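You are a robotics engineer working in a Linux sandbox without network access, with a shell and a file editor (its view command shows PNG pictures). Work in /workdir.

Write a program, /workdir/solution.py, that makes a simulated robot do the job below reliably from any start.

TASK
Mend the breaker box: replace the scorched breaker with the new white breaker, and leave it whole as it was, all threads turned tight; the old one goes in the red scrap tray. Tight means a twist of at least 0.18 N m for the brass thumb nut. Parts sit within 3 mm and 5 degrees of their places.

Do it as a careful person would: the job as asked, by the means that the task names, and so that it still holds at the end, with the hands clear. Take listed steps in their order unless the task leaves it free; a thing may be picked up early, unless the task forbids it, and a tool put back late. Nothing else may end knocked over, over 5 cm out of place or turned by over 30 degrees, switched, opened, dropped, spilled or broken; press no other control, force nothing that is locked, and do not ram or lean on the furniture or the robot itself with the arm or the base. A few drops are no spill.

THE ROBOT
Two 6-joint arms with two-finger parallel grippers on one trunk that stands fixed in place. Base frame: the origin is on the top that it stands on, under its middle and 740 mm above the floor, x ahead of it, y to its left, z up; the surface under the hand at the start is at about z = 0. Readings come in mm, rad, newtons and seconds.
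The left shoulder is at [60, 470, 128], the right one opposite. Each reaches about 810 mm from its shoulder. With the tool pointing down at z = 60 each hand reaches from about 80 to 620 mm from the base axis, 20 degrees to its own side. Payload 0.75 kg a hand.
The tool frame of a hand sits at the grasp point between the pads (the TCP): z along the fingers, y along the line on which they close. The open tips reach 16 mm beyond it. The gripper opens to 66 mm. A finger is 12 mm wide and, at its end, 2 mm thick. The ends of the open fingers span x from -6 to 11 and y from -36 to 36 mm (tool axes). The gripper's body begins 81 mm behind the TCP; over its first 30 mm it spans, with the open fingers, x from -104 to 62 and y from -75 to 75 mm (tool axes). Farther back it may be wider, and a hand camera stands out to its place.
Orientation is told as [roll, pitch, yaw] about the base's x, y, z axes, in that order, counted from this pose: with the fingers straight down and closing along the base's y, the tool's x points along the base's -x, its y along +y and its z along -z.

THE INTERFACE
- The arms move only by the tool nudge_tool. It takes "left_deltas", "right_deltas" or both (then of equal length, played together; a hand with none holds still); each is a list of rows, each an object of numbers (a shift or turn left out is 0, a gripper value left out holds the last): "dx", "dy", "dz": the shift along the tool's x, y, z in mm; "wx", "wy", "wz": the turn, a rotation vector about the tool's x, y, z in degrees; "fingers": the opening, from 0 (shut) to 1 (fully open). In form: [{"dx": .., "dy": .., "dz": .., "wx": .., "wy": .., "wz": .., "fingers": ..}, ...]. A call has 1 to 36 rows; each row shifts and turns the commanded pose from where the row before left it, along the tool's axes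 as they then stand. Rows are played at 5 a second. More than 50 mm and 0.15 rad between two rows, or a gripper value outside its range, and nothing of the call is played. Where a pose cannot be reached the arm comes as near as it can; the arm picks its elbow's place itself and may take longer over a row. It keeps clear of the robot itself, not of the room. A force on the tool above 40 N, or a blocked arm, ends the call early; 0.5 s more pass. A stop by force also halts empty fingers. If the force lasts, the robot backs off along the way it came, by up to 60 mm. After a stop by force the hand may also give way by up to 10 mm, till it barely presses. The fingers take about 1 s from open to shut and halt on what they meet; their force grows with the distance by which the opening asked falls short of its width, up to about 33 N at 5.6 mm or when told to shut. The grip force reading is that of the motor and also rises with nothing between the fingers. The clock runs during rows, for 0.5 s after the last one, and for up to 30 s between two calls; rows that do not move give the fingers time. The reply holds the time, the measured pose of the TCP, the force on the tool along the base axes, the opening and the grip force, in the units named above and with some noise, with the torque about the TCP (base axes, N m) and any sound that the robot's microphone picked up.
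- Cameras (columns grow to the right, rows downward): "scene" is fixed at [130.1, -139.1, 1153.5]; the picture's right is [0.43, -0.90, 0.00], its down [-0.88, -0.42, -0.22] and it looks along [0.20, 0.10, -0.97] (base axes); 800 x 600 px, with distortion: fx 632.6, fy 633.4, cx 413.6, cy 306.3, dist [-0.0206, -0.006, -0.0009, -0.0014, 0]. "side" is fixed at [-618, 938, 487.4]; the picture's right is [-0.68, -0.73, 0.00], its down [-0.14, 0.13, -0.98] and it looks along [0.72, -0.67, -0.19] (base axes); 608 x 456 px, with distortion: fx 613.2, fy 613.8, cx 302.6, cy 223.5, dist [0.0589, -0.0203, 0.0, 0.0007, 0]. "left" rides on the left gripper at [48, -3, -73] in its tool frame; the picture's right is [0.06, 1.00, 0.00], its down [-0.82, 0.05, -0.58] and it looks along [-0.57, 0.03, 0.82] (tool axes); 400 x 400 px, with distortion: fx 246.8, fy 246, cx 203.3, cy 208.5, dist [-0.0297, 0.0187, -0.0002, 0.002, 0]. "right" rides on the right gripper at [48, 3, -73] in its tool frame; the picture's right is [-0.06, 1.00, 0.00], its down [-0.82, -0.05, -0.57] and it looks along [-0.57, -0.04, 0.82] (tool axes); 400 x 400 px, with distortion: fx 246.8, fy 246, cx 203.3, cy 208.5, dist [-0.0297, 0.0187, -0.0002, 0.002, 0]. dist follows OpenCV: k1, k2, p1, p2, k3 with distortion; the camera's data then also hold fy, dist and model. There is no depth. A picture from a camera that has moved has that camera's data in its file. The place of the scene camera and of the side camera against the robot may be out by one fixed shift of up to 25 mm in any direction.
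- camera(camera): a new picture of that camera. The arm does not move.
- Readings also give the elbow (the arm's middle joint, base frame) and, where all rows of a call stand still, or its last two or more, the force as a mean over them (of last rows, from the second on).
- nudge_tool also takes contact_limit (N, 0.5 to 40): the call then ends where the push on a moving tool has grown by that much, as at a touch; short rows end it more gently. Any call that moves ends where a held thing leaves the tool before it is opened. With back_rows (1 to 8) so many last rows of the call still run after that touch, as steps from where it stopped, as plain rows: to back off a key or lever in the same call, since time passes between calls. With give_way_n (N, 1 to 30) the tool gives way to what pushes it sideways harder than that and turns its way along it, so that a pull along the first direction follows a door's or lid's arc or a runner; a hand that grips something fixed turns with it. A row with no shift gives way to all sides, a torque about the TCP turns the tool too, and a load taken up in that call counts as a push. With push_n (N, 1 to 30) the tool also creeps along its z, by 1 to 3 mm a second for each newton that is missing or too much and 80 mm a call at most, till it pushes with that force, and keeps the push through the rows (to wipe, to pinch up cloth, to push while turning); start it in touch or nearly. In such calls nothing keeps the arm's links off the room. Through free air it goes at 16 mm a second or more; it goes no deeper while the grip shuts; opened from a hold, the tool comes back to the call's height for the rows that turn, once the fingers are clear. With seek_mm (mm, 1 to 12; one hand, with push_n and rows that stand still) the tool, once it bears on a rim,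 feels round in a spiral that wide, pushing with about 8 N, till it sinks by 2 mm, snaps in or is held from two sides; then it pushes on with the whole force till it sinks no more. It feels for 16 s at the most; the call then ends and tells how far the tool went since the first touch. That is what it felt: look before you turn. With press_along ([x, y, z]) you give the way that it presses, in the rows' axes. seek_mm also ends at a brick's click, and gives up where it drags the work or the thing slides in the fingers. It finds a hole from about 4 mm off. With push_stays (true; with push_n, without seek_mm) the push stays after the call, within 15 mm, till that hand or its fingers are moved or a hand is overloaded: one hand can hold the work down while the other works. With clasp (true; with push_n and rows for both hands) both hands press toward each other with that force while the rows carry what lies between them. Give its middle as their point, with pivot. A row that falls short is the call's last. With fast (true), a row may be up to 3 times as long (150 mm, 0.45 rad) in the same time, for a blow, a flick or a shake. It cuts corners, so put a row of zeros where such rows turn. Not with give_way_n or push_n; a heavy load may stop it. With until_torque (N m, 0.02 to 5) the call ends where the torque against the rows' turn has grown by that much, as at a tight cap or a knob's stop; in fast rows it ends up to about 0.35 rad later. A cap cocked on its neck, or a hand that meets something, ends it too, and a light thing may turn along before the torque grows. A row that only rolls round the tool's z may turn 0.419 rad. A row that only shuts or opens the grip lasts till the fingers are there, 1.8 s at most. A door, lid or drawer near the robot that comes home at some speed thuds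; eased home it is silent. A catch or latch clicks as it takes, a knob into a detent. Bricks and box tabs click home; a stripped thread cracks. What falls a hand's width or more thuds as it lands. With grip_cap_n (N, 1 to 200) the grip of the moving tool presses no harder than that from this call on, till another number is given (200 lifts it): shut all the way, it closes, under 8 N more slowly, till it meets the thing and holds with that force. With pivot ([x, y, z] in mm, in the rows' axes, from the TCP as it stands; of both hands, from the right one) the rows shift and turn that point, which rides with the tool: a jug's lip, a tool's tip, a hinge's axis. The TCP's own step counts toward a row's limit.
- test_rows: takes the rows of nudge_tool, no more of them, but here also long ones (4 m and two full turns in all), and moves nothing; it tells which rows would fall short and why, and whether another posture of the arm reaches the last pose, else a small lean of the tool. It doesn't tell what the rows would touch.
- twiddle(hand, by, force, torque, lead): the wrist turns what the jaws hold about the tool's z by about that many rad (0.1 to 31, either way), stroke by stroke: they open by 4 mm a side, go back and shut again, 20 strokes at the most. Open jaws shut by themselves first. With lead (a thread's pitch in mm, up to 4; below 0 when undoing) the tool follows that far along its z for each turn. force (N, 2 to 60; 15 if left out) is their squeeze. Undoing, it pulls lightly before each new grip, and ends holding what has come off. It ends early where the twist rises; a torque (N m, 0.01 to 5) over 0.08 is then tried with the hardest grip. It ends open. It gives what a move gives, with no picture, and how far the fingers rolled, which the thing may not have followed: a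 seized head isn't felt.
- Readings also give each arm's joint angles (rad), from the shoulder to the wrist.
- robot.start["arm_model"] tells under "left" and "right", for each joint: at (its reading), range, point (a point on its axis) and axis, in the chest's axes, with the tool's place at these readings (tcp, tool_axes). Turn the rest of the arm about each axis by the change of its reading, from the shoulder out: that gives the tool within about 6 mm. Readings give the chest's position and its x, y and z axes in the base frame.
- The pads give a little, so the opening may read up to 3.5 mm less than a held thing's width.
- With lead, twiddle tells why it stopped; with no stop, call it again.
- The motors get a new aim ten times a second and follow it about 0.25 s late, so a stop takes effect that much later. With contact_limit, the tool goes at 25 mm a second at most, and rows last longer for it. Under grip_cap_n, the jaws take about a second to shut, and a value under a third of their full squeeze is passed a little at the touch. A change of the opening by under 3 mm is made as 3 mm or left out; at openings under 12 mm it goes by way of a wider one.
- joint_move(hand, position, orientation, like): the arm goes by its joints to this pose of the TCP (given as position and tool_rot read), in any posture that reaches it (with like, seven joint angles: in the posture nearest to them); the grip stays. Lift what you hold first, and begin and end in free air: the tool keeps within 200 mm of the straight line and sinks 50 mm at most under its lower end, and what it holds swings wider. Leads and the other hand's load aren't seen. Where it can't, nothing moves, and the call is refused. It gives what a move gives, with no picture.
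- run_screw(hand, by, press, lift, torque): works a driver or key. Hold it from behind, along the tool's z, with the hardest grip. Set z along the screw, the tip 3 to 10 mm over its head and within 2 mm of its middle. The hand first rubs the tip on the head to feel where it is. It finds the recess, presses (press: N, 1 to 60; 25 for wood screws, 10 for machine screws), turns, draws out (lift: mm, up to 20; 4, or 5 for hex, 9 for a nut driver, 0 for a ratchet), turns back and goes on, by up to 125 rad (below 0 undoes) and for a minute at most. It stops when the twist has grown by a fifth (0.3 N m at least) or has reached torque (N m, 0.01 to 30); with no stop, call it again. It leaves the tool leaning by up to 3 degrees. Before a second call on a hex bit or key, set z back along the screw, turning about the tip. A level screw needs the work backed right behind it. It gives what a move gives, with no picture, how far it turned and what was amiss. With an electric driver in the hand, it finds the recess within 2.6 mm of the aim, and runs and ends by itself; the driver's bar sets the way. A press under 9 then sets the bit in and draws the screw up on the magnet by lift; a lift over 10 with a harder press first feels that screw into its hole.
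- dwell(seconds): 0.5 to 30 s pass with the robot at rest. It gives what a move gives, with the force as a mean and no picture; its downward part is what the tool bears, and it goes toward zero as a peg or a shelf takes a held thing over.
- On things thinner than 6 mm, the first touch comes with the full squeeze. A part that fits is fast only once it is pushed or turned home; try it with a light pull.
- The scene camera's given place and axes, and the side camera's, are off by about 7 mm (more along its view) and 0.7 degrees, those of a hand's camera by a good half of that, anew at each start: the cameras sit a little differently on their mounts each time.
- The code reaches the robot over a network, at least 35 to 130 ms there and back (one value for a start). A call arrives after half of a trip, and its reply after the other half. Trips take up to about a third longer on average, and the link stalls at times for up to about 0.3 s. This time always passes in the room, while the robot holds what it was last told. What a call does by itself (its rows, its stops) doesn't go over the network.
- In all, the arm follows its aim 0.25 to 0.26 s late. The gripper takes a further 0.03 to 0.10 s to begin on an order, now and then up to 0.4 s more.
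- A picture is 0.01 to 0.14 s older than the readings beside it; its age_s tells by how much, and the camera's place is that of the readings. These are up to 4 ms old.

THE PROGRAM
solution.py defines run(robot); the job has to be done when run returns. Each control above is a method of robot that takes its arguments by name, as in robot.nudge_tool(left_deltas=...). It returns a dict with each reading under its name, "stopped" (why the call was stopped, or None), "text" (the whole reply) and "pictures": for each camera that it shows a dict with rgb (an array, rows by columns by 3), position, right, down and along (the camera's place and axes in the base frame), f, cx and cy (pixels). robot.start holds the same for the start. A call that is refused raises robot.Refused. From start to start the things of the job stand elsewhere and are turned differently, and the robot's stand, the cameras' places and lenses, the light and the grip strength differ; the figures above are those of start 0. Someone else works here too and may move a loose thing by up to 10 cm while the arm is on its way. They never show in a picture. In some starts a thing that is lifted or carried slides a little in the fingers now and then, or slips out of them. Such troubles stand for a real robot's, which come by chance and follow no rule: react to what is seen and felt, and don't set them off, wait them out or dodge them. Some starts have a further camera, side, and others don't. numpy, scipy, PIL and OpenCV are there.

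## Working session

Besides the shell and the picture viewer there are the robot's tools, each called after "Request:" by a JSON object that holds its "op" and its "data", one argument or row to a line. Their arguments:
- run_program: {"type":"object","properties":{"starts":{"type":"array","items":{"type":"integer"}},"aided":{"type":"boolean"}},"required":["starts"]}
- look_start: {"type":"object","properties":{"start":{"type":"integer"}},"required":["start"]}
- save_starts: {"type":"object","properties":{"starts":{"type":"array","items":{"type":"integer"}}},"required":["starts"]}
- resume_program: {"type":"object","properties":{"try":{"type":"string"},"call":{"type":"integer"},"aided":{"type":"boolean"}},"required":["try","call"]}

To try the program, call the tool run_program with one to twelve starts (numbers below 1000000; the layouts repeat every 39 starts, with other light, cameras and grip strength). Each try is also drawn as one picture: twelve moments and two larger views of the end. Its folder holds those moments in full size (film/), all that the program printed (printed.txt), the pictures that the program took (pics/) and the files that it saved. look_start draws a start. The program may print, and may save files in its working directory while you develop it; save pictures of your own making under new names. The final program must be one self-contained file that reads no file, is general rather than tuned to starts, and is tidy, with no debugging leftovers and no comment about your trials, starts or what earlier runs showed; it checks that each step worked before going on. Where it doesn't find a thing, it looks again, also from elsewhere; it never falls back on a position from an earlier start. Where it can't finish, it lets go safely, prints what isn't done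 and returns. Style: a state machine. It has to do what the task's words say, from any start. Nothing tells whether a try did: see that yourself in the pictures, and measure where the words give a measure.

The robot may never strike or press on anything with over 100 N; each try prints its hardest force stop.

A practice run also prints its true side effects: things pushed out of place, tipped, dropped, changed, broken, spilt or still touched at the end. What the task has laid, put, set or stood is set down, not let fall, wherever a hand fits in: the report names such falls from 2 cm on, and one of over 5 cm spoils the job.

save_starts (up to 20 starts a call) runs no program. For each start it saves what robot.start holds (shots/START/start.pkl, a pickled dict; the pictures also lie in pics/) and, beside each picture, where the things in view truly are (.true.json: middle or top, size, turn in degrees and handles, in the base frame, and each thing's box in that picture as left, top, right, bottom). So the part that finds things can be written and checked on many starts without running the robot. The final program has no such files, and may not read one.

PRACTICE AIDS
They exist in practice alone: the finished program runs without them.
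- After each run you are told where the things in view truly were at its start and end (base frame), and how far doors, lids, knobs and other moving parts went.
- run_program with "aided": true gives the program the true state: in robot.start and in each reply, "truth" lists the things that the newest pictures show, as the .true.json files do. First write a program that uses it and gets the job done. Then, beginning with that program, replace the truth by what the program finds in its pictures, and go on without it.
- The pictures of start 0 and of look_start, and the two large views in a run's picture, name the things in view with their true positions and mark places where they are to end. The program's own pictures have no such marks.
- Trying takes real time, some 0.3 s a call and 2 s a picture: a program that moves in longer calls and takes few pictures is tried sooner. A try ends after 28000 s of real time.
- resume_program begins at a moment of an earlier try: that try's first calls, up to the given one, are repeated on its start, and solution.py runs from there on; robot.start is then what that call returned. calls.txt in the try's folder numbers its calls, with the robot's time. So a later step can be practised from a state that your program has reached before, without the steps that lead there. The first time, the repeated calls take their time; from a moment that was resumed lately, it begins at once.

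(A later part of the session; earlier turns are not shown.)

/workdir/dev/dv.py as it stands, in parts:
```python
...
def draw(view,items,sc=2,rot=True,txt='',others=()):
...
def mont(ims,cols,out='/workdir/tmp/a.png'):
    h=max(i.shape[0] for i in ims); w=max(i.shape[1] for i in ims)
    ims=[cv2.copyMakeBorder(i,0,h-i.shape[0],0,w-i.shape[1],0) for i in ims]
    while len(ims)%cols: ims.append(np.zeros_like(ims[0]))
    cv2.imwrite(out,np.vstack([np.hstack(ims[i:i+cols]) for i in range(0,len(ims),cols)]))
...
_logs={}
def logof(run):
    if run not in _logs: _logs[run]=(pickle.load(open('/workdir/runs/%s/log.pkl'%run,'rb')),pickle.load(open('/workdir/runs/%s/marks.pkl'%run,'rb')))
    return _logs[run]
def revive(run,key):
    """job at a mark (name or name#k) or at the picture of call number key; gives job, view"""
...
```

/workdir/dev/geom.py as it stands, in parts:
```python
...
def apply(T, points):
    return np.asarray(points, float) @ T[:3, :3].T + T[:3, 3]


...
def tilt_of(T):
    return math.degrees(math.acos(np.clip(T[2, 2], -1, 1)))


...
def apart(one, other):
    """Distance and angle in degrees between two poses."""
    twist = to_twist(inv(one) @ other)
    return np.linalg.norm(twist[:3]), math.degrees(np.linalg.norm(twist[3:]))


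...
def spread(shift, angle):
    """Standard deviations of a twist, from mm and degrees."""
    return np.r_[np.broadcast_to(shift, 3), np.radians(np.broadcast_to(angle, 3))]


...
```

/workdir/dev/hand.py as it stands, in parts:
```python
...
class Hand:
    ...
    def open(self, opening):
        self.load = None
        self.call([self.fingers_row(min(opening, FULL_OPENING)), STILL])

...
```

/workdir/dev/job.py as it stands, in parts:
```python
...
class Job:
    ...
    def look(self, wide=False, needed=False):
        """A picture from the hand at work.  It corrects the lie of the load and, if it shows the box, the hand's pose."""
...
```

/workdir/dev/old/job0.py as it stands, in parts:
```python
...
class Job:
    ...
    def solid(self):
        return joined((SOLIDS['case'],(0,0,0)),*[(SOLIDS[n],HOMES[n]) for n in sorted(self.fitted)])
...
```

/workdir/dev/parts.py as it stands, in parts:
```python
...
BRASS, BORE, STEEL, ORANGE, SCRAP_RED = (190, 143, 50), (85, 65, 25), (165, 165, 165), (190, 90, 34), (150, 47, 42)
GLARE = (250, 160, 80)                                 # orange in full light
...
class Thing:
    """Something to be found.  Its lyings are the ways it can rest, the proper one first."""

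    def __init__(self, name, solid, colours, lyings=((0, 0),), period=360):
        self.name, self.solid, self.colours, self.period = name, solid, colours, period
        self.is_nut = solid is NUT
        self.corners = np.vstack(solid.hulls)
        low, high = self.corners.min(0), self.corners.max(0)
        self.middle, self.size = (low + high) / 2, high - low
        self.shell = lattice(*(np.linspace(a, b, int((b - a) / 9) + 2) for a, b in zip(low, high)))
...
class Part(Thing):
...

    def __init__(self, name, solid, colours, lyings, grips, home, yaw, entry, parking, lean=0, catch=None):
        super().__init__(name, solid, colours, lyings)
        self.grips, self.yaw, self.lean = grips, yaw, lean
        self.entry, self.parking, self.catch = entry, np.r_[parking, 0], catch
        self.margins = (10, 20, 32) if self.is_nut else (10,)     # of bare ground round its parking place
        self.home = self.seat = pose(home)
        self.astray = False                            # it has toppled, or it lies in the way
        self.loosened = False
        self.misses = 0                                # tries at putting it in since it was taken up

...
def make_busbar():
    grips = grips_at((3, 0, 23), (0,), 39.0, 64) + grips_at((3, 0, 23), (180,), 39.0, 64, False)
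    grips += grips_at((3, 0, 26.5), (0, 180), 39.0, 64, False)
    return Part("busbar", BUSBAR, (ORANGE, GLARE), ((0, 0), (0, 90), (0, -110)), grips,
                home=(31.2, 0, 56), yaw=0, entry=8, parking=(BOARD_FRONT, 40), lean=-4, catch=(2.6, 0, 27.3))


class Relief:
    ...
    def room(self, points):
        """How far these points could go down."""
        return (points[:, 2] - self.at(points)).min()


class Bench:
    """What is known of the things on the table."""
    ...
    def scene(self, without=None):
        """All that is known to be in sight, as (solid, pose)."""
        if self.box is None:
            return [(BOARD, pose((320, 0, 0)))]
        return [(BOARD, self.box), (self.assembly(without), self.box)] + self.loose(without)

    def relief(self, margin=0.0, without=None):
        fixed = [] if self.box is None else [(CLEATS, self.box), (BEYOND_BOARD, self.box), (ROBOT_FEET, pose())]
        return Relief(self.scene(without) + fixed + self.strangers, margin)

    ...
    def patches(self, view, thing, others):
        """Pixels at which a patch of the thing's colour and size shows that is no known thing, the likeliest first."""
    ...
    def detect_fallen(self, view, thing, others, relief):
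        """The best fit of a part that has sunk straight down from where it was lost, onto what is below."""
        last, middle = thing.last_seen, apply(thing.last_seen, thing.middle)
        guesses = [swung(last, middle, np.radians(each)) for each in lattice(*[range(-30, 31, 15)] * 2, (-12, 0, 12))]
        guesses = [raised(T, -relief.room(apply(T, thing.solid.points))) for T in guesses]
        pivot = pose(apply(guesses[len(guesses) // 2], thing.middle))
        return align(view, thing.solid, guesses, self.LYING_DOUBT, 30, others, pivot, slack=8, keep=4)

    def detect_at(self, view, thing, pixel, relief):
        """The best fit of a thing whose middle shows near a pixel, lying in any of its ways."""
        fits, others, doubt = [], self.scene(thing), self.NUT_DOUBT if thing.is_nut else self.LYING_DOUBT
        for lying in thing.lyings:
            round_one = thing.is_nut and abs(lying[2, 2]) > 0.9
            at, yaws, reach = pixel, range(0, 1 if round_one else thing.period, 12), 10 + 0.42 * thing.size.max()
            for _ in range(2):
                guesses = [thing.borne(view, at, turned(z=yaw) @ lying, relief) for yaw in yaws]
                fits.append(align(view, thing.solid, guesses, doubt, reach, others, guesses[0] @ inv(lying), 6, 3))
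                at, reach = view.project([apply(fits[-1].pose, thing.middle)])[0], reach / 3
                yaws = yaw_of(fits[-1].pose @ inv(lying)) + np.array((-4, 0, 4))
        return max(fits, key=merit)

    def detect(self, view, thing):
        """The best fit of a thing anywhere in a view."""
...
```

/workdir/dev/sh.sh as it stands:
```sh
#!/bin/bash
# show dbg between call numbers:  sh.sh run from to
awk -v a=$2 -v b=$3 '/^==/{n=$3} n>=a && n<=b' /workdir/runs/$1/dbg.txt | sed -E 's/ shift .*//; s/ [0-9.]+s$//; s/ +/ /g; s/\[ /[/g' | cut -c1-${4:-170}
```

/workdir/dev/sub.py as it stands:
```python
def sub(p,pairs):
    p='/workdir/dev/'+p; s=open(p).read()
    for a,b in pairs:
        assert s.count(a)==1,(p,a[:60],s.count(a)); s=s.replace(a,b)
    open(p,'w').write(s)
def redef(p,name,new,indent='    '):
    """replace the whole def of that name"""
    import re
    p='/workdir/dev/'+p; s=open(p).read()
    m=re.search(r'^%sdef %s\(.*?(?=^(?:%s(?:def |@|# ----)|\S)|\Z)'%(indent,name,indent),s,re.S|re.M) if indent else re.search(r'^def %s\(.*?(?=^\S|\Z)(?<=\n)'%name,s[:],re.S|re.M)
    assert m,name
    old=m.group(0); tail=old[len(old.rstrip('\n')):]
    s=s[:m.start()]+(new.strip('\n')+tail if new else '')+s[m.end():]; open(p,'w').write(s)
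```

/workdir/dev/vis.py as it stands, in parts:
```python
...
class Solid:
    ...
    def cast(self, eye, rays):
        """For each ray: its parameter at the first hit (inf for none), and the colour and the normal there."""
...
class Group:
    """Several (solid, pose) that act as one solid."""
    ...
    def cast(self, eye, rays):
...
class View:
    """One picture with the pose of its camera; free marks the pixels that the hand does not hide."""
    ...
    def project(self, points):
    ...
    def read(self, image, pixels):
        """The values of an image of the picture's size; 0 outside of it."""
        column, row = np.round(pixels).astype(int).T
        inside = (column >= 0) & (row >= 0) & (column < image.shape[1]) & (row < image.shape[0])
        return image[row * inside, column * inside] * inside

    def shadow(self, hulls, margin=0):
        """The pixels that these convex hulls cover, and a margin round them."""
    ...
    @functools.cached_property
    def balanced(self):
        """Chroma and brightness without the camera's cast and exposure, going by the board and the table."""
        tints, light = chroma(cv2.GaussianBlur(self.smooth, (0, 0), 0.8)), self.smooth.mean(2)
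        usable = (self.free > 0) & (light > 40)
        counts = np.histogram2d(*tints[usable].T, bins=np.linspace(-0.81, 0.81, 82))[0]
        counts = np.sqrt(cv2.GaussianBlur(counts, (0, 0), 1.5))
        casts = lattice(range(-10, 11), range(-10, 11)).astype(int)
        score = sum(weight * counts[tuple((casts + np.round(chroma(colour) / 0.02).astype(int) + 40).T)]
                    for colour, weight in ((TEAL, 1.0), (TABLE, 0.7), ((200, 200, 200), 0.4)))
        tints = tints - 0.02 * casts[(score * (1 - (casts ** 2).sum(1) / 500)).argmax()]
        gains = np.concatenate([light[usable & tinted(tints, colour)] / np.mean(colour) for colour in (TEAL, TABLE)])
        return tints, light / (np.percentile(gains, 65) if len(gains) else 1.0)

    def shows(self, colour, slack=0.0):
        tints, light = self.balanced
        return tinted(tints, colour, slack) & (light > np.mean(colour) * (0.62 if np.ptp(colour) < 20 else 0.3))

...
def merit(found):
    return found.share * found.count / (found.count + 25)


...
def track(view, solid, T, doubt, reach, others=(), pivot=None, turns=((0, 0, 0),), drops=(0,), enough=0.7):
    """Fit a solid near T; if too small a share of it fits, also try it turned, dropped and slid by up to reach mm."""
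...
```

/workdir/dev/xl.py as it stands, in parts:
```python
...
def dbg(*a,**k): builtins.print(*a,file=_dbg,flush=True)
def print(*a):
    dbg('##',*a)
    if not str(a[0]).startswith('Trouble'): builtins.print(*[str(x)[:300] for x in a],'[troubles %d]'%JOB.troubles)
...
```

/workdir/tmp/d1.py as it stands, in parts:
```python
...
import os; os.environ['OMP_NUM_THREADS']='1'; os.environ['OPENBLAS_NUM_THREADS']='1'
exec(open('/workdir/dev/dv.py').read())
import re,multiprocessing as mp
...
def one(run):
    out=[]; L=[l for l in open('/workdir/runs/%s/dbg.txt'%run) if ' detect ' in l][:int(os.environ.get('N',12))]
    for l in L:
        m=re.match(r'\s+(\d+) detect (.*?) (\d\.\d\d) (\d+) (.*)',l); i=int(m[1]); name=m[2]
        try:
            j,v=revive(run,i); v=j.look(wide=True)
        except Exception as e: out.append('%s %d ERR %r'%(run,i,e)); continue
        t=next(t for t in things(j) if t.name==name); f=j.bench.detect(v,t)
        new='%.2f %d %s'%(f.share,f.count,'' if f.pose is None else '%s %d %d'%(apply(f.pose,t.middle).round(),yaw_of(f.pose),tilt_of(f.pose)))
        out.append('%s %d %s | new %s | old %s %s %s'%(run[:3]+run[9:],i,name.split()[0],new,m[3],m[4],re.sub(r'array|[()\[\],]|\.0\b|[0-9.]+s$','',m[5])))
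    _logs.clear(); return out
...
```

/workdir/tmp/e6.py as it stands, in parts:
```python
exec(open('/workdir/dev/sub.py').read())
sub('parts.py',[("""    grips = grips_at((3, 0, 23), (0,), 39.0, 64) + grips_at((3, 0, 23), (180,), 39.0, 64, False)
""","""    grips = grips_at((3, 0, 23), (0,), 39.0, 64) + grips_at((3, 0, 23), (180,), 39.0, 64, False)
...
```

```bash
cd /workdir; dev/sh.sh 031_start119 0 620 200 | grep -v " box " | head -70
```

```text
== insert:busbar 420 t 651.5
 ! 421 {'stopped': 'stopped in row 5 (right hand): the held thing left the tool; the commanded pose is now the measured one', 'stopped in row 5 (right hand)': 'the held thing left the tool; the comman
## Trouble: the right hand was stopped: stopped in row 5 (right hand): the held thing left the tool; the commanded pose is now the measured one.
 true [([177.0, -17.0, 9.0], -83.0, 53)]
== recover:busbar 421 t 653.6
 true [([177.0, -17.0, 9.0], -83.0, 53)]
== search:busbar 424 t 658.1
 427 busbar 0.43 26 [-0.1 -0.5 -1.5 0.1 -0.1 0.2]
 427 detect busbar 0.83 89 (array([172.4, -18.6, 10.8]), -173, 5) [([177.0, -17.0, 9.0], -83.0, 53)]
 430 busbar 0.00 0 [0. 0. 0. 0. 0. -0.]
 430 detect busbar 0.79 84 (array([172.3, -18.2, 9.5]), -173, 5) [([177.0, -17.0, 9.0], -83.0, 53)]
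 true [([177.0, -17.0, 9.0], -83.0, 53)]
== take:busbar 430 t 672.2
 grip right lean 0 True open 53.0 tilt 5 yaw -173
 434 busbar 0.78 63 [2.1 0. 3.1 0.9 -15.4 -0.7] tilt 20
 436 busbar 0.63 74 [1.5 -1.6 -1.3 -0. -16. 0.1] tilt 36
== take:busbar 437 t 691.6
 grip right lean 8 True open 53.0 tilt 28 yaw -173
 442 busbar 0.76 70 [2.5 -0.8 2.6 0.3 -8.9 0.4] tilt 44
 444 busbar 0.78 54 [1.7 -0.2 0.4 0.2 -9.6 0.3] tilt 54
 ! 445 {'stopped': 'stopped in row 2 (right hand): the force on the tool passed its limit at 40 N (the readings are from after the stop); the commanded pose is now the measured one', 'stopped in row 2
## Trouble: the right hand was stopped: stopped in row 2 (right hand): the force on the tool passed its limit at 40 N (the readings are from after the stop); the commanded pose is now the measured one
== recover:busbar 445 t 701.9
 true [([177.0, -17.0, 9.0], -83.0, 53)]
== take:busbar 448 t 706.2
 grip right lean -52 False open 53.0 tilt 2 yaw 7
 453 busbar 0.78 77 [-0.6 3.5 -4. 0.6 -0.7 -1. ] tilt 55
 455 busbar 0.74 69 [1.1 0.1 0.1 -0.1 -0.5 0.4] tilt 55
 458 busbar 0.74 67 [-0.2 0.1 0.6 -0.2 0.7 0.2] tilt 54
 settle 8 [-0.8 0.8 -0. -0.4 0.3 0.1]
== lift:busbar 467 t 732.2
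 469 busbar 0.51 42 [-0. -0. 0.4 0. -0. 0. ]
 469 busbar 0.82 67 [0.2 0.1 -0.7 -0.5 -1.2 -0.7] tilt 56
 true [([178.0, -17.0, 30.0], -84.0, 54)]
== park:busbar 469 t 734.2
## Trouble: there is no room for the busbar.
 true [([178.0, -17.0, 30.0], -84.0, 54)]
== recover:busbar 469 t 734.2
 true [([179.0, -15.0, 61.0], -85.0, 54)]
== park:busbar 471 t 740.7
## Trouble: there is no room for the busbar.
 true [([179.0, -15.0, 61.0], -85.0, 54)]
== recover:busbar 471 t 740.7
 true [([180.0, -16.0, 91.0], -84.0, 54)]
== park:busbar 473 t 743.8
## Trouble: there is no room for the busbar.
 true [([180.0, -16.0, 91.0], -84.0, 54)]
== recover:busbar 473 t 743.8
 true [([181.0, -17.0, 121.0], -85.0, 53)]
== park:busbar 475 t 747.1
## Trouble: there is no room for the busbar.
 true [([181.0, -17.0, 121.0], -85.0, 53)]
== recover:busbar 475 t 747.1
 true [([182.0, -17.0, 120.0], -85.0, 53)]
== park:busbar 476 t 748.6
## Trouble: there is no room for the busbar.
 true [([182.0, -17.0, 120.0], -85.0, 53)]
== recover:busbar 476 t 748.6
 true [([183.0, -19.0, 118.0], -85.0, 53)]
== park:busbar 477 t 750.0
## Trouble: there is no room for the busbar.
 true [([183.0, -19.0, 118.0], -85.0, 53)]
== recover:busbar 477 t 750.0
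 true [([183.0, -19.0, 118.0], -85.0, 53)]
== park:busbar 478 t 751.5
## Trouble: there is no room for the busbar.
 true [([183.0, -19.0, 118.0], -85.0, 53)]
== recover:busbar 478 t 751.5
 true [([184.0, -19.0, 118.0], -85.0, 53)]
== park:busbar 479 t 752.9
```

```bash
cd /workdir; cat > tmp/v1.py <<'Q'
exec(open('/workdir/dev/dv.py').read())
ims=[]
def crop(im,c,sc,w=330,h=300):
    c=(c*sc).astype(int); im=cv2.copyMakeBorder(im,h,h,w,w,0); return im[c[1]+h-h//2:c[1]+h+h//2,c[0]+w-w//2:c[0]+w+w//2].copy()
for run,i,c in (('031_start119',427,(175,-17,9)),('031_start119',430,(175,-17,9)),('031_start119',434,(175,-17,9)),('030_start119',469,(355,-44,71)),('030_start119',472,(355,-44,71)),('030_start119',555,(368,-45,34))):
    j,v=revive(run,i); v=j.look(wide=True); b=j.bench; t=b.busbar; sc=2.0 if i!=434 else 1.2
    at=v.project([c])[0]
    a=crop(draw(v,[],sc,rot=False),at,sc)
    m=np.dstack([v.shows(ORANGE)*255,v.shows(GLARE)*255,v.shows(GLARE,-.08)*255]).astype(np.uint8); m=crop(cv2.resize(m,None,fx=sc,fy=sc,interpolation=0),at,sc)
    cv2.putText(a,'%s %d'%(run,i),(4,16),0,.5,(0,255,255),1); ims.append(np.vstack([a,m]))
mont(ims,6)
Q
python3 tmp/v1.py
```

```text
(no output)
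```

View /workdir/tmp/a.png

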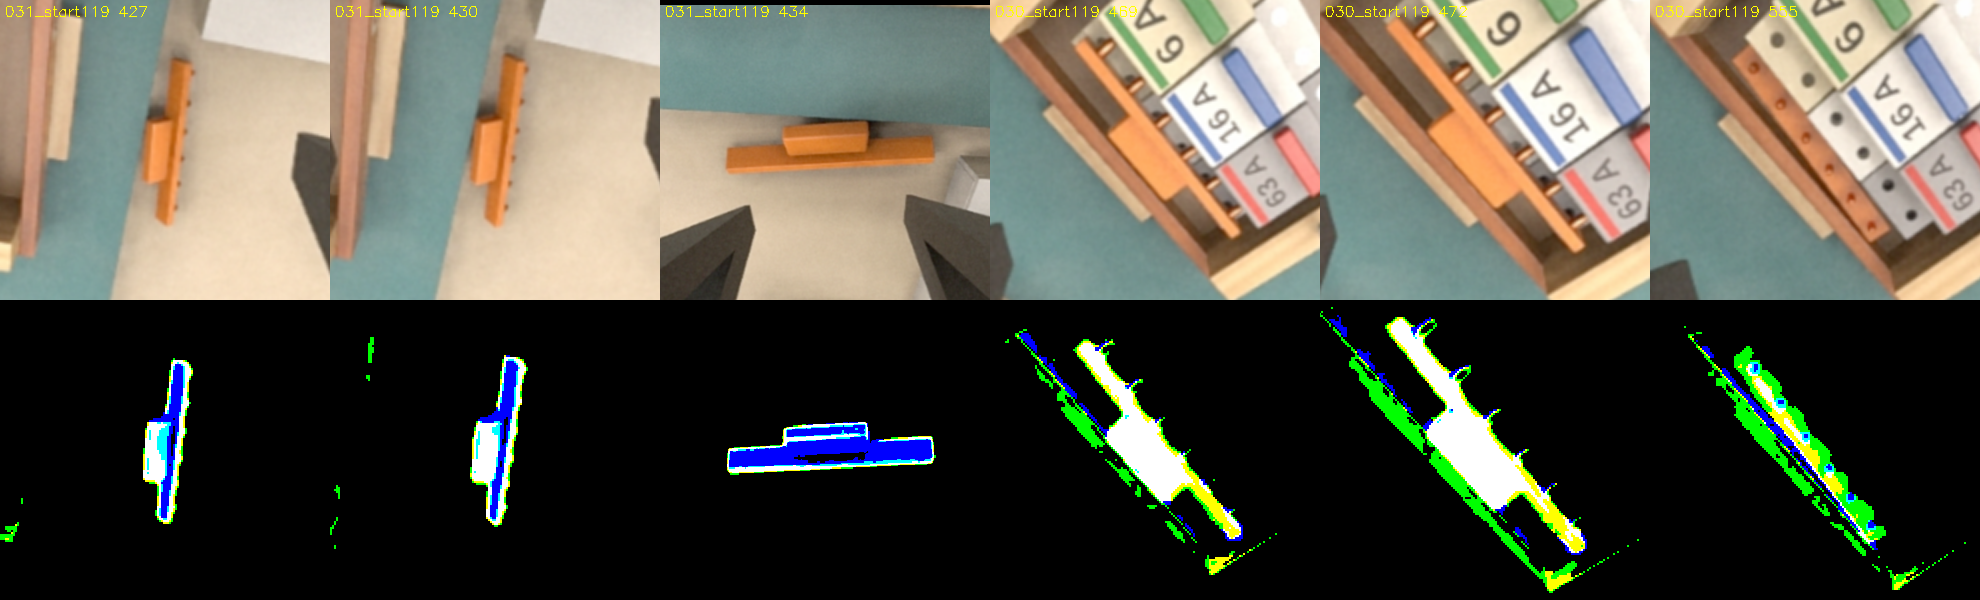

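```bash
cd /workdir; python3 - <<'Q'
exec(open('dev/sub.py').read())
sub('parts.py',[("""            at, yaws, reach = pixel, range(0, 1 if round_one else thing.period, 12), 10 + 0.42 * thing.size.max()
""","""            yaws = [0] if round_one else heading + np.arange(-thing.period / 2, thing.period / 2, 12)
            at, reach = pixel, 10 + 0.42 * thing.size.max()
"""),
("""        for lying in thing.lyings:
            round_one""","""        heading = 0 if thing.last_seen is None else math.degrees(math.atan2(-thing.last_seen[0, 1], thing.last_seen[1, 1]))
        for lying in thing.lyings:
            round_one"""),
("lean=0, catch=None):\n        super().__init__(name, solid, colours, lyings)","lean=0, catch=None, period=360):\n        super().__init__(name, solid, colours, lyings, period)"),
("((0, 0), (0, 90), (0, -110)), grips,","((0, 0), (0, 54), (0, -60), (0, 90), (0, -110)), grips,"),
("lean=-4, catch=(2.6, 0, 27.3))","lean=-4, catch=(2.6, 0, 27.3),\n                period=180)"),
("Its lyings are the ways it can rest, the proper one first.","Its lyings are the ways it can rest, the proper one first; it looks alike after a period.")])
Q
cat > tmp/d2.py <<'Q'
# dataset of busbar search views
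exec(open('/workdir/dev/dv.py').read())
import re,ast
out=[]
for run in sys.argv[1:]:
    log,marks=logof(run); seen={}
    for l in open('/workdir/runs/%s/dbg.txt'%run):
        m=re.match(r'\s+(\d+) detect (busbar) .*\[\((\[.*?\]), (\S+), (\S+)\)\]',l)
        if not m: continue
        i=int(m[1]); c=ast.literal_eval(m[3]); key=(tuple(c),m[5])
        try: j,v=revive(run,i); v=j.look(wide=True)
        except Exception as e: print(run,i,repr(e)); break
        at=v.project([c])
        if not v.read(v.free,at)[0] or min(*at[0],*(400-at[0]))<40 or seen.get(key,0)>=4: continue
        seen[key]=seen.get(key,0)+1; v.__dict__.pop('balanced',None)
        out.append(dict(run=run,i=i,view=v.__dict__,th=pickle.loads(log[i-marks[0][1]]['snap'])[0],c=c,yaw=float(m[4])+90,tilt=float(m[5]),fixed=j.box_missed))
    print(run,seen); _logs.clear()
pickle.dump(out,open('/workdir/tmp/bus.pkl','wb'))
Q
python3 tmp/d2.py 021_start12 021_start13 021_start14 021_start16 021_start38 021_start8 021_start9 023_start25 023_start26 025_start40 029_start119 030_start119 031_start119 | cut -c1-250
cat > tmp/d3.py <<'Q'
import os; os.environ['OMP_NUM_THREADS']='1'; os.environ['OPENBLAS_NUM_THREADS']='1'
exec(open('/workdir/dev/dv.py').read())
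if os.environ.get('VAR'): exec(open(os.environ['VAR']).read())
import multiprocessing as mp
cv2.setNumThreads(1)
def load(d):
    b=Bench(); by={t.name:t for t in (*b.parts,b.tray,b.case)}
    for n,a in d['th'].items(): by[n].__dict__.update(a)
    v=View.__new__(View); v.__dict__.update(d['view']); return b,v
def one(d):
    b,v=load(d); t=b.busbar; t0=time.process_time(); f=b.detect(v,t)
    e=apply(f.pose,t.middle)-d['c']; ok=np.linalg.norm(e)<10 and abs(tilt_of(f.pose)-d['tilt'])<17
    return ok,'%s %d true %s tilt %d | %.2f %d e %s tilt %d %s %.0fs'%(d['run'][:3]+'_'+d['run'][9:],d['i'],np.array(d['c']).astype(int),d['tilt'],f.share,f.count,e.round().astype(int),tilt_of(f.pose),'' if ok else 'BAD',time.process_time()-t0)
if __name__=='__main__':
    R=mp.Pool(2).map(one,pickle.load(open('/workdir/tmp/bus.pkl','rb')),1)
    for ok,l in R:
        if not ok or len(sys.argv)>1: print(l)
    print(sum(r[0] for r in R),len(R))
Q
python3 tmp/d3.py v
```

```text
Traceback (most recent call last):
  File "/workdir/tmp/d2.py", line 6, in <module>
    log,marks=logof(run); seen={}
              ~~~~~^^^^^
  File "<string>", line 38, in logof
FileNotFoundError: [Errno 2] No such file or directory: '/workdir/runs/021_start12/log.pkl'
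Traceback (most recent call last):
  File "/workdir/tmp/d3.py", line 15, in <module>
    R=mp.Pool(2).map(one,pickle.load(open('/workdir/tmp/bus.pkl','rb')),1)
                                     ~~~~^^^^^^^^^^^^^^^^^^^^^^^^^^^^^
FileNotFoundError: [Errno 2] No such file or directory: '/workdir/tmp/bus.pkl'
```

```bash
cd /workdir; df -h . | tail -1; python3 tmp/d2.py 023_start25 023_start26 025_start40 029_start119 030_start119 031_start119 | cut -c1-350; python3 tmp/d3.py v
```

```text
/dev/vda        252G   14G   68G  17% /
023_start25 {((349.0, -46.0, 70.0), '0'): 4, ((349.0, -45.0, 70.0), '0'): 2, ((347.0, -44.0, 77.0), '4'): 2, ((354.0, -43.0, 80.0), '25'): 2, ((349.0, -44.0, 77.0), '4'): 2}
023_start26 {((349.0, -45.0, 70.0), '0'): 2, ((352.0, -44.0, 80.0), '27'): 2, ((348.0, -44.0, 77.0), '4'): 2}
025_start40 {((185.0, -3.0, 12.0), '35'): 4}
029_start119 {((355.0, -44.0, 71.0), '90'): 4}
030_start119 {((355.0, -44.0, 71.0), '90'): 2, ((368.0, -45.0, 34.0), '180'): 4}
031_start119 {((177.0, -17.0, 9.0), '53'): 2}
023_25 448 true [349 -46  70] tilt 0 | 0.83 90 e [-2  0  1] tilt 0  0s
023_25 451 true [349 -46  70] tilt 0 | 0.88 57 e [-2  0  0] tilt 0  0s
023_25 518 true [349 -46  70] tilt 0 | 0.85 71 e [-2  0  2] tilt 0  0s
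023_25 521 true [349 -46  70] tilt 0 | 0.79 61 e [-1  0  0] tilt 0  0s
023_25 567 true [349 -45  70] tilt 0 | 0.77 69 e [-2 -1  2] tilt 0  0s
023_25 570 true [349 -45  70] tilt 0 | 0.82 63 e [-1 -1  0] tilt 0  0s
023_25 632 true [347 -44  77] tilt 4 | 0.87 90 e [ 1 -2 -7] tilt 0  0s
023_25 635 true [347 -44  77] tilt 4 | 0.89 74 e [ 1 -2 -6] tilt 0  0s
023_25 687 true [354 -43  80] tilt 25 | 0.82 98 e [-4 -3 -4] tilt 0 BAD 0s
023_25 690 true [354 -43  80] tilt 25 | 0.91 92 e [-1 -2 -9] tilt 28  3s
023_25 749 true [349 -44  77] tilt 4 | 0.83 90 e [-2 -2 -6] tilt 0  0s
023_25 752 true [349 -44  77] tilt 4 | 0.81 46 e [-1 -2 -7] tilt 0  0s
023_26 467 true [349 -45  70] tilt 0 | 0.80 85 e [-5  8  1] tilt 0  0s
023_26 470 true [349 -45  70] tilt 0 | 0.74 58 e [-5  8  1] tilt 0  0s
023_26 530 true [352 -44  80] tilt 27 | 0.78 94 e [-5  7 -4] tilt 0 BAD 0s
023_26 533 true [352 -44  80] tilt 27 | 0.90 91 e [-3  7 -8] tilt 28 BAD 3s
023_26 607 true [348 -44  77] tilt 4 | 0.72 82 e [-4  7 -5] tilt 0  0s
023_26 610 true [348 -44  77] tilt 4 | 0.83 69 e [-4  7 -6] tilt 0 BAD 0s
025_40 371 true [185  -3  12] tilt 35 | 0.87 86 e [-1 -1 -1] tilt 32  3s
025_40 374 true [185  -3  12] tilt 35 | 0.89 74 e [ 0  1 -4] tilt 27  3s
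025_40 385 true [185  -3  12] tilt 35 | 0.94 93 e [-1  1 -3] tilt 34  3s
025_40 388 true [185  -3  12] tilt 35 | 0.90 88 e [-1  1 -2] tilt 35  2s
029_119 469 true [355 -44  71] tilt 90 | 0.73 55 e [-1  1 -4] tilt 91  8s
029_119 474 true [355 -44  71] tilt 90 | 0.69 83 e [ 26   5 -13] tilt 2 BAD 10s
029_119 484 true [355 -44  71] tilt 90 | 0.91 49 e [ 16 -19 -20] tilt 90 BAD 9s
029_119 487 true [355 -44  71] tilt 90 | 0.96 65 e [-1  0 -2] tilt 92  11s
030_119 469 true [355 -44  71] tilt 90 | 0.74 81 e [-1  1 -2] tilt 66 BAD 7s
030_119 472 true [355 -44  71] tilt 90 | 0.74 77 e [-1  1 -4] tilt 65 BAD 10s
030_119 555 true [368 -45  34] tilt 180 | 0.79 99 e [-8  3 47] tilt 6 BAD 2s
030_119 558 true [368 -45  34] tilt 180 | 0.82 102 e [-8  1 41] tilt 8 BAD 7s
030_119 584 true [368 -45  34] tilt 180 | 0.76 90 e [ 6 -8 48] tilt 12 BAD 9s
030_119 587 true [368 -45  34] tilt 180 | 0.68 68 e [ -9 -13  35] tilt 11 BAD 7s
031_119 427 true [177 -17   9] tilt 53 | 0.92 90 e [-3 -1 -2] tilt 54  6s
031_119 430 true [177 -17   9] tilt 53 | 0.97 92 e [-3 -1 -1] tilt 54  7s
22 34
```

```bash
cd /workdir; cat > tmp/ve.py <<'Q'
def overlap(view, thing, T, others):
    pixels = np.argwhere(view.shadow([apply(T, hull) for hull in thing.solid.hulls], 12) & (view.free > 0))[:, ::-1]
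    if not len(pixels): return 0
    rays = view.rays(pixels)
    covered = Group([(thing.solid, T)]).cast(view.eye, rays)[0] < Group(others).cast(view.eye, rays)[0]
    shown = view.read(view.shows(ORANGE,0.05)|view.shows(GLARE,-0.08), pixels) > 0
    return (covered & shown).sum() / ((covered | shown).sum()+1)
_align=align; ALL=[]
def align(*a,**k):
    f=_align(*a,**k); ALL.append(f); return f
def detect(self, view, thing):
    ALL.clear(); others, relief = self.scene(thing), self.relief(without=thing)
    home = self.box @ thing.home
    ALL.append(track(view, thing.solid, home, spread((1, 1, 4), 1.5), 4, others, drops=(0, -6)))
    self.detect_fallen(view, thing, others, relief)
    for pixel in self.patches(view, thing, others)[:2]+[view.project([apply(thing.last_seen, thing.middle)])[0]]: self.detect_at(view, thing, pixel, relief)
    self.all=[(merit(f),overlap(view,thing,f.pose,others),relief.room(apply(f.pose,thing.corners)),f) for f in ALL]
    return max(self.all,key=lambda x:x[0]*x[1])[3]
Bench.detect=detect
Q
cat > tmp/d4.py <<'Q'
exec(open('/workdir/tmp/d3.py').read().split('def one')[0])
def one(d):
    b,v=load(d); t=b.busbar; b.detect(v,t); s='%s %d true %s tilt %d'%(d['run'][:3]+'_'+d['run'][9:],d['i'],np.array(d['c']).astype(int),d['tilt']); seen=[]
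    for m,o,r,f in sorted(b.all,key=lambda x:-x[0]*x[1]):
        if any(apart(f.pose,T)[0]<4 and apart(f.pose,T)[1]<8 for T in seen): continue
        seen.append(f.pose); s+='\n     m %.2f iou %.2f room %.0f e %s tilt %d'%(m,o,r,(apply(f.pose,t.middle)-d['c']).round().astype(int),tilt_of(f.pose))
        if len(seen)>2: break
    return s
D=[d for d in pickle.load(open('/workdir/tmp/bus.pkl','rb')) if (d['run'],d['i']) in {('023_start25',687),('023_start25',448),('025_start40',374),('030_start119',555),('030_start119',587),('031_start119',427)} or d['tilt']==90]
for s in mp.Pool(2).map(one,D,1): print(s)
Q
VAR=tmp/ve.py python3 tmp/d4.py
```

```text
023_25 448 true [349 -46  70] tilt 0
     m 0.65 iou 0.51 room -7 e [-2  0  1] tilt 0
     m 0.59 iou 0.50 room -10 e [-3  0 10] tilt 2
     m 0.48 iou 0.47 room -5 e [-4  0  4] tilt 51
023_25 687 true [354 -43  80] tilt 25
     m 0.72 iou 0.85 room -4 e [-1 -2 -8] tilt 30
     m 0.65 iou 0.69 room -2 e [-4 -3 -4] tilt 0
     m 0.35 iou 0.78 room -2 e [-2 -2 -8] tilt 52
025_40 374 true [185  -3  12] tilt 35
     m 0.71 iou 0.92 room -4 e [-2  2 -4] tilt 38
     m 0.67 iou 0.83 room -7 e [ 0  1 -4] tilt 27
     m 0.70 iou 0.77 room 1 e [-2 -2  6] tilt 5
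029_119 469 true [355 -44  71] tilt 90
     m 0.50 iou 0.60 room -16 e [-1  1 -4] tilt 91
     m 0.34 iou 0.52 room -23 e [-4 -2  1] tilt 54
     m 0.38 iou 0.42 room -8 e [-9 -2 19] tilt 37
029_119 474 true [355 -44  71] tilt 90
     m 0.47 iou 0.70 room -16 e [-2  1 -3] tilt 90
     m 0.33 iou 0.63 room -6 e [-2  0 -4] tilt 57
     m 0.30 iou 0.57 room -25 e [-3 -1  1] tilt 59
029_119 484 true [355 -44  71] tilt 90
     m 0.60 iou 0.63 room -20 e [ 16 -19 -20] tilt 90
     m 0.47 iou 0.56 room -4 e [-14  26  12] tilt 19
     m 0.56 iou 0.41 room 1 e [-19  32  26] tilt 49
029_119 487 true [355 -44  71] tilt 90
     m 0.69 iou 0.58 room -2 e [-1  0 -2] tilt 92
     m 0.43 iou 0.63 room -3 e [-1  2  0] tilt 60
     m 0.46 iou 0.47 room -3 e [-3 -1  2] tilt 32
030_119 469 true [355 -44  71] tilt 90
     m 0.57 iou 0.70 room -5 e [-1  1 -2] tilt 66
     m 0.51 iou 0.67 room -16 e [-1  2 -4] tilt 92
     m 0.43 iou 0.57 room -2 e [-4 -2  0] tilt 49
030_119 472 true [355 -44  71] tilt 90
     m 0.56 iou 0.74 room -8 e [-1  1 -4] tilt 65
     m 0.47 iou 0.70 room -16 e [-2  1 -3] tilt 92
     m 0.50 iou 0.56 room -3 e [-3  1 13] tilt 12
030_119 555 true [368 -45  34] tilt 180
     m 0.68 iou 0.37 room -7 e [-1  0  4] tilt 9
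     m 0.63 iou 0.38 room 15 e [-8  3 47] tilt 6
     m 0.52 iou 0.35 room -8 e [-6 -2 17] tilt 61
030_119 587 true [368 -45  34] tilt 180
     m 0.49 iou 0.42 room -26 e [-1  0 16] tilt 43
     m 0.50 iou 0.32 room -6 e [ -9 -13  35] tilt 11
     m 0.39 iou 0.30 room -2 e [-6  8 39] tilt 54
031_119 427 true [177 -17   9] tilt 53
     m 0.73 iou 0.91 room -2 e [-3 -1 -3] tilt 53
     m 0.68 iou 0.91 room -7 e [-4  2 -7] tilt 54
     m 0.58 iou 0.71 room -10 e [ 0  0 -5] tilt 79
```

```bash
cd /workdir; sed -i "s/'F'\*g.fitting/'F'*int(g.fitting)/" tmp/p2.py; time python3 tmp/p2.py busbar 12
```

```text
busbar 0 at [65 89  0] yaw -10: r28 there is no room for the busbar
busbar 54 at [219  58  12] yaw -10: r48 there is no room for the busbar
busbar 54 at [218  54  12] yaw 7: r52 there is no room for the busbar
busbar 54 at [125 -29   0] yaw -18: r48 there is no room for the busbar
busbar 54 at [211  15  12] yaw 1: r48 there is no room for the busbar
busbar 54 at [115  10   0] yaw -67: r48 there is no room for the busbar
busbar 60 at [126  42   0] yaw -8: r56 there is no room for the busbar
busbar 60 at [154 -13   0] yaw 3: r48 there is no room for the busbar
busbar 60 at [154  50   0] yaw -2: r48 there is no room for the busbar
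busbar 60 at [122 -27   0] yaw -6: r56 there is no room for the busbar
busbar 60 at [141 -14   0] yaw -0: r48 there is no room for the busbar
busbar 60 at [142  60   0] yaw 32: r48 there is no room for the busbar
busbar 60 at [125 -29   0] yaw -18: r52 there is no room for the busbar
busbar 60 at [122   3   0] yaw -57: the busbar cannot be gripped as it lies
busbar 60 at [115  10   0] yaw -67: r-48 there is no room for the busbar
busbar 90 at [126  42   0] yaw -8: the busbar cannot be gripped as it lies
busbar 90 at [219  58  12] yaw -10: the busbar cannot be gripped as it lies
busbar 90 at [154 -13   0] yaw 3: the busbar cannot be gripped as it lies
busbar 90 at [218  54  12] yaw 7: the busbar cannot be gripped as it lies
busbar 90 at [154  50   0] yaw -2: the busbar cannot be gripped as it lies
busbar 90 at [122 -27   0] yaw -6: the busbar cannot be gripped as it lies
busbar 90 at [141 -14   0] yaw -0: the busbar cannot be gripped as it lies
busbar 90 at [225  60  12] yaw -7: the busbar cannot be gripped as it lies
busbar 90 at [125 -29   0] yaw -18: the busbar cannot be gripped as it lies
busbar 90 at [65 89  0] yaw -10: the busbar cannot be gripped as it lies
busbar 90 at [122   3   0] yaw -57: the busbar cannot be gripped as it lies
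busbar 90 at [115  10   0] yaw -67: the busbar cannot be gripped as it lies
busbar 110 at [126  42   0] yaw -8: the busbar cannot be gripped as it lies
busbar 110 at [219  58  12] yaw -10: the busbar cannot be gripped as it lies
busbar 110 at [154 -13   0] yaw 3: the busbar cannot be gripped as it lies
busbar 110 at [218  54  12] yaw 7: the busbar cannot be gripped as it lies
busbar 110 at [154  50   0] yaw -2: the busbar cannot be gripped as it lies
busbar 110 at [122 -27   0] yaw -6: the busbar cannot be gripped as it lies
busbar 110 at [141 -14   0] yaw -0: the busbar cannot be gripped as it lies
busbar 110 at [142  60   0] yaw 32: the busbar cannot be gripped as it lies
busbar 110 at [125 -29   0] yaw -18: the busbar cannot be gripped as it lies
busbar 110 at [211  15  12] yaw 1: the busbar cannot be gripped as it lies
busbar 110 at [122   3   0] yaw -57: the busbar cannot be gripped as it lies
busbar 110 at [115  10   0] yaw -67: the busbar cannot be gripped as it lies
('busbar', 0) 000000000900
('busbar', 1) 191911119919
('busbar', 2) 909099999099
('busbar', 3) 999999999999
('busbar', 4) 999999999999
real	0m14.573s
user	0m27.376s
sys	0m0.741s
```

```bash
cd /workdir; for f in runs/*/dbg.txt; do awk -v f=$(dirname $f | cut -c6-) '/detect busbar/{sub(/.*\) \[\(/,""); sub(/\)\].*/,""); print f, $0}' $f; done | sed 's/\.0//g' | uniq | awk '{k=$1" "$NF; if(!(k in s)){s[k]=1; print}}' | head -40; ls runs | cut -c1-3 | uniq | tr '\n' ' '
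```

```text
018_start7    492 detect busbar 00 0 None [([348, -46, 70], -90, 0
021_start12 [178, 3, 9], -90, 54
021_start13    376 detect busbar 00 0 None [([349, -46, 70], -90, 0
021_start14    411 detect busbar 00 0 None [([348, -46, 70], -90, 0
021_start16    397 detect busbar 00 0 None [([349, -46, 70], -90, 0
021_start38 [186, -4, 13], -90, 29
021_start38 [186, 0, 13], -90, 24
021_start38    732 detect busbar 00 0 None [([349, -44, 70], -90, 0
021_start8    362 detect busbar 00 0 None [([349, -44, 70], -89, 0
021_start9    369 detect busbar 00 0 None [([349, -45, 70], -90, 0
023_start25 [349, -46, 70], -90, 0
023_start25 [347, -44, 77], -90, 4
023_start25 [354, -43, 80], -88, 25
023_start26 [349, -45, 70], -90, 0
023_start26 [352, -44, 80], -89, 27
023_start26 [348, -44, 77], -89, 4
025_start40 [185, -3, 12], -90, 35
029_start119 [355, -44, 71], -90, 90
030_start119 [355, -44, 71], -90, 90
030_start119 [368, -45, 34], -93, 180
031_start119 [177, -17, 9], -83, 53
003 004 005 006 007 008 009 010 011 012 013 014 015 016 017 018 019 020 021 022 023 024 025 026 027 028 029 030 031 
```

```bash
cd /workdir; time python3 tmp/p2.py left,new,scorched 12 | cut -c1-150
```

```text
multiprocessing.pool.RemoteTraceback: 
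"""
Traceback (most recent call last):
  File "/workdir/tmp/p2.py", line 7, in one
    j,_=revive(run,'take:busbar' if name in('busbar','scorched','new') else 'take:cover#1'); b=j.bench
        ~~~~~~^^^^^^^^^^^^^^^^^^^^^^^^^^^^^^^^^^^^^^^^^^^^^^^^^^^^^^^^^^^^^^^^^^^^^^^^^^^^^
  File "<string>", line 43, in revive
IndexError: list index out of range
"""

The above exception was the direct cause of the following exception:

Traceback (most recent call last):
  File "/workdir/tmp/p2.py", line 34, in <module>
    R=mp.Pool(2).map(one,A,1); C=collections.defaultdict(list)
IndexError: list index out of range

real	2m20.654s
user	4m35.440s
sys	0m1.270s
```

```bash
cd /workdir; sed -i "s/'take:busbar' if name in('busbar','scorched','new') else 'take:cover#1'/'take:busbar#-1' if name in('busbar','scorched','new') else 'take:cover#-1'/; s/run=('029_start119','029_start120','029_start108')\[seed%3\]/run=('029_start121','029_start120','029_start108')[seed%3]/" tmp/p2.py; time python3 tmp/p2.py left,new,scorched 12 | cut -c1-150
```

```text
left 44 at [311  86  12] yaw -127: l40 there is no room for the left thumb nut
left 90 at [310  88  12] yaw -67: l-96 >90 l-88 >90 l-88 >90 l-88 >90 l-88 >90 LOOP
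left 90 at [297  98  12] yaw -123: l-92 >90 l-88 >90 l-88 >90 l-88 >90 l-88 >90 LOOP
left 90 at [406 -86  12] yaw -117: the left thumb nut cannot be gripped as it lies
left 90 at [318 152  12] yaw 168: l40 there is no room for the left thumb nut
left 90 at [311  86  12] yaw -127: l92 >90 l-88 >90 l-88 >90 l-88 >90 l-88 >90 LOOP
left 90 at [339 111  12] yaw 157: l40 there is no room for the left thumb nut
left 90 at [342  87  12] yaw -136: l100 >90 l-88 >90 l-88 >90 l-88 >90 l-88 >90 LOOP
left 180 at [216  14  12] yaw 41: l132 >90 l40 there is no room for the left thumb nut
left 180 at [231  68  12] yaw 7: l132 >90 l40 there is no room for the left thumb nut
left 180 at [381  82  12] yaw 44: l132 >90 l40 there is no room for the left thumb nut
new 90 at [ 256 -197   12] yaw 121: the new breaker cannot be gripped as it lies
new 90 at [449   3  12] yaw -75: the new breaker cannot be gripped as it lies
new 90 at [ 430 -231   12] yaw 71: the new breaker cannot be gripped as it lies
new 90 at [ 423 -195   12] yaw 147: the new breaker cannot be gripped as it lies
new 90 at [ 271 -261   12] yaw 144: the new breaker cannot be gripped as it lies
new 90 at [ 453 -208   12] yaw 95: the new breaker cannot be gripped as it lies
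new 90 at [ 265 -385   12] yaw -180: the new breaker cannot be gripped as it lies
new 90 at [ 414 -188   12] yaw -122: the new breaker cannot be gripped as it lies
new 90 at [449   3  12] yaw -75: the new breaker cannot be gripped as it lies
new 90 at [ 300 -271   12] yaw -126: the new breaker cannot be gripped as it lies
new 90 at [ 423 -195   12] yaw 147: the new breaker cannot be gripped as it lies
new 90 at [ 271 -261   12] yaw 144: the new breaker cannot be gripped as it lies
new 90 at [ 414 -188   12] yaw -122: the new breaker cannot be gripped as it lies
scorched 90 at [ 256 -197   12] yaw 121: the scorched breaker cannot be gripped as it lies
scorched 90 at [449   3  12] yaw -75: the scorched breaker cannot be gripped as it lies
scorched 90 at [ 430 -231   12] yaw 71: the scorched breaker cannot be gripped as it lies
scorched 90 at [ 423 -195   12] yaw 147: the scorched breaker cannot be gripped as it lies
scorched 90 at [ 271 -261   12] yaw 144: the scorched breaker cannot be gripped as it lies
scorched 90 at [ 453 -208   12] yaw 95: the scorched breaker cannot be gripped as it lies
scorched 90 at [ 414 -188   12] yaw -122: the scorched breaker cannot be gripped as it lies
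scorched 90 at [449   3  12] yaw -75: the scorched breaker cannot be gripped as it lies
scorched 90 at [ 271 -261   12] yaw 144: the scorched breaker cannot be gripped as it lies
scorched 90 at [ 414 -188   12] yaw -122: the scorched breaker cannot be gripped as it lies
scorched 90 at [ 381 -174   12] yaw -23: r-52 there is no room for the scorched breaker
scorched 90 at [ 413 -170   12] yaw -105: r48 there is no room for the scorched breaker
scorched 90 at [ 246 -223   12] yaw 19: r48 there is no room for the scorched breaker
scorched 90 at [ 271 -261   12] yaw 144: r48 there is no room for the scorched breaker
scorched 90 at [ 387 -178   12] yaw -129: r48 there is no room for the scorched breaker
scorched 90 at [ 271 -316   12] yaw 135: r48 there is no room for the scorched breaker
scorched 90 at [ 328 -296   12] yaw -102: r48 there is no room for the scorched breaker
scorched 90 at [ 340 -238   12] yaw -136: r48 there is no room for the scorched breaker
scorched 90 at [ 381 -174   12] yaw -23: r48 there is no room for the scorched breaker
scorched 90 at [456 -62  12] yaw -70: l48 there is no room for the scorched breaker
scorched 90 at [ 241 -182   12] yaw 139: r48 there is no room for the scorched breaker
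scorched 90 at [ 373 -186   12] yaw -22: r48 there is no room for the scorched breaker
scorched 90 at [ 387 -178   12] yaw -129: r-52 there is no room for the scorched breaker
('left', 0) 000000000000
('left', 1) 011101009011
('left', 2) 818212998918
('left', 3) 222929922222
('new', 0) 000000000000
('new', 1) 999191991199
('new', 2) 191991911119
('new', 3) 111111111121
('new', 4) 111111111111
('scorched', 0) 000000000000
('scorched', 1) 999090990009
('scorched', 2) 090000900009
('scorched', 3) 900909999909
('scorched', 4) 999090090000
real	3m51.118s
user	7m31.606s
sys	0m1.532s
```

```bash
cd /workdir; python3 - <<'Q'
import glob,re
for f in sorted(glob.glob('runs/0[123][0-9]_*/dbg.txt')):
    L=open(f).read().split('\n'); st=''
    for k,l in enumerate(L):
        if l.startswith('=='): st=l.split()[1]
        if l.startswith('## ') and ('left the tool' in l or 'slipped' in l):
            t=next((x for x in L[k:k+6] if x.startswith('   true')),'')
            print(f[5:8]+'_'+f.split('start')[1].split('/')[0],st,re.sub(r'\.0|[\[\],]','',t[8:]))
Q
```

```text
018_7 insert:cover (313 -58 112 -105 8)
021_10 insert:new (456 -148 49 -16 0)
021_11 lift:cover (318 -44 67 -90 0)
022_11 insert:cover (79 -185 24 -89 0)
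022_17 insert:cover (66 -201 24 -87 0)
022_17 insert:right (323 106 20 -42 0) (318 -199 22 37 44)
022_22 insert:left (323 110 22 27 44) (317 -126 81 26 0)
023_27 park:cover (285 -45 79 -87 18)
023_36 park:right (320 118 20 27 0) (282 -124 81 162 180)
023_36 lift:right (320 118 20 27 0) (375 -216 20 155 180)
024_32 insert:cover (73 -189 24 -97 0)
024_36 insert:cover (59 -174 24 -102 0)
024_4 insert:cover (45 -204 24 -95 0)
025_74 lift:scorched (317 -46 58 -90 0)
026_100 insert:left (322 120 20 7 0) (317 -127 81 -68 0)
026_89 insert:right (318 113 20 20 0) (322 -241 20 82 180)
026_97 insert:right (321 114 20 20 0) (373 -192 23 161 48)
026_97 insert:right (321 114 20 20 0) (226 -172 20 -38 3)
029_120 lift:left (311 119 20 31 0) (317 -127 81 -35 0)
031_119 insert:busbar (177 -17 9 -83 53)
```

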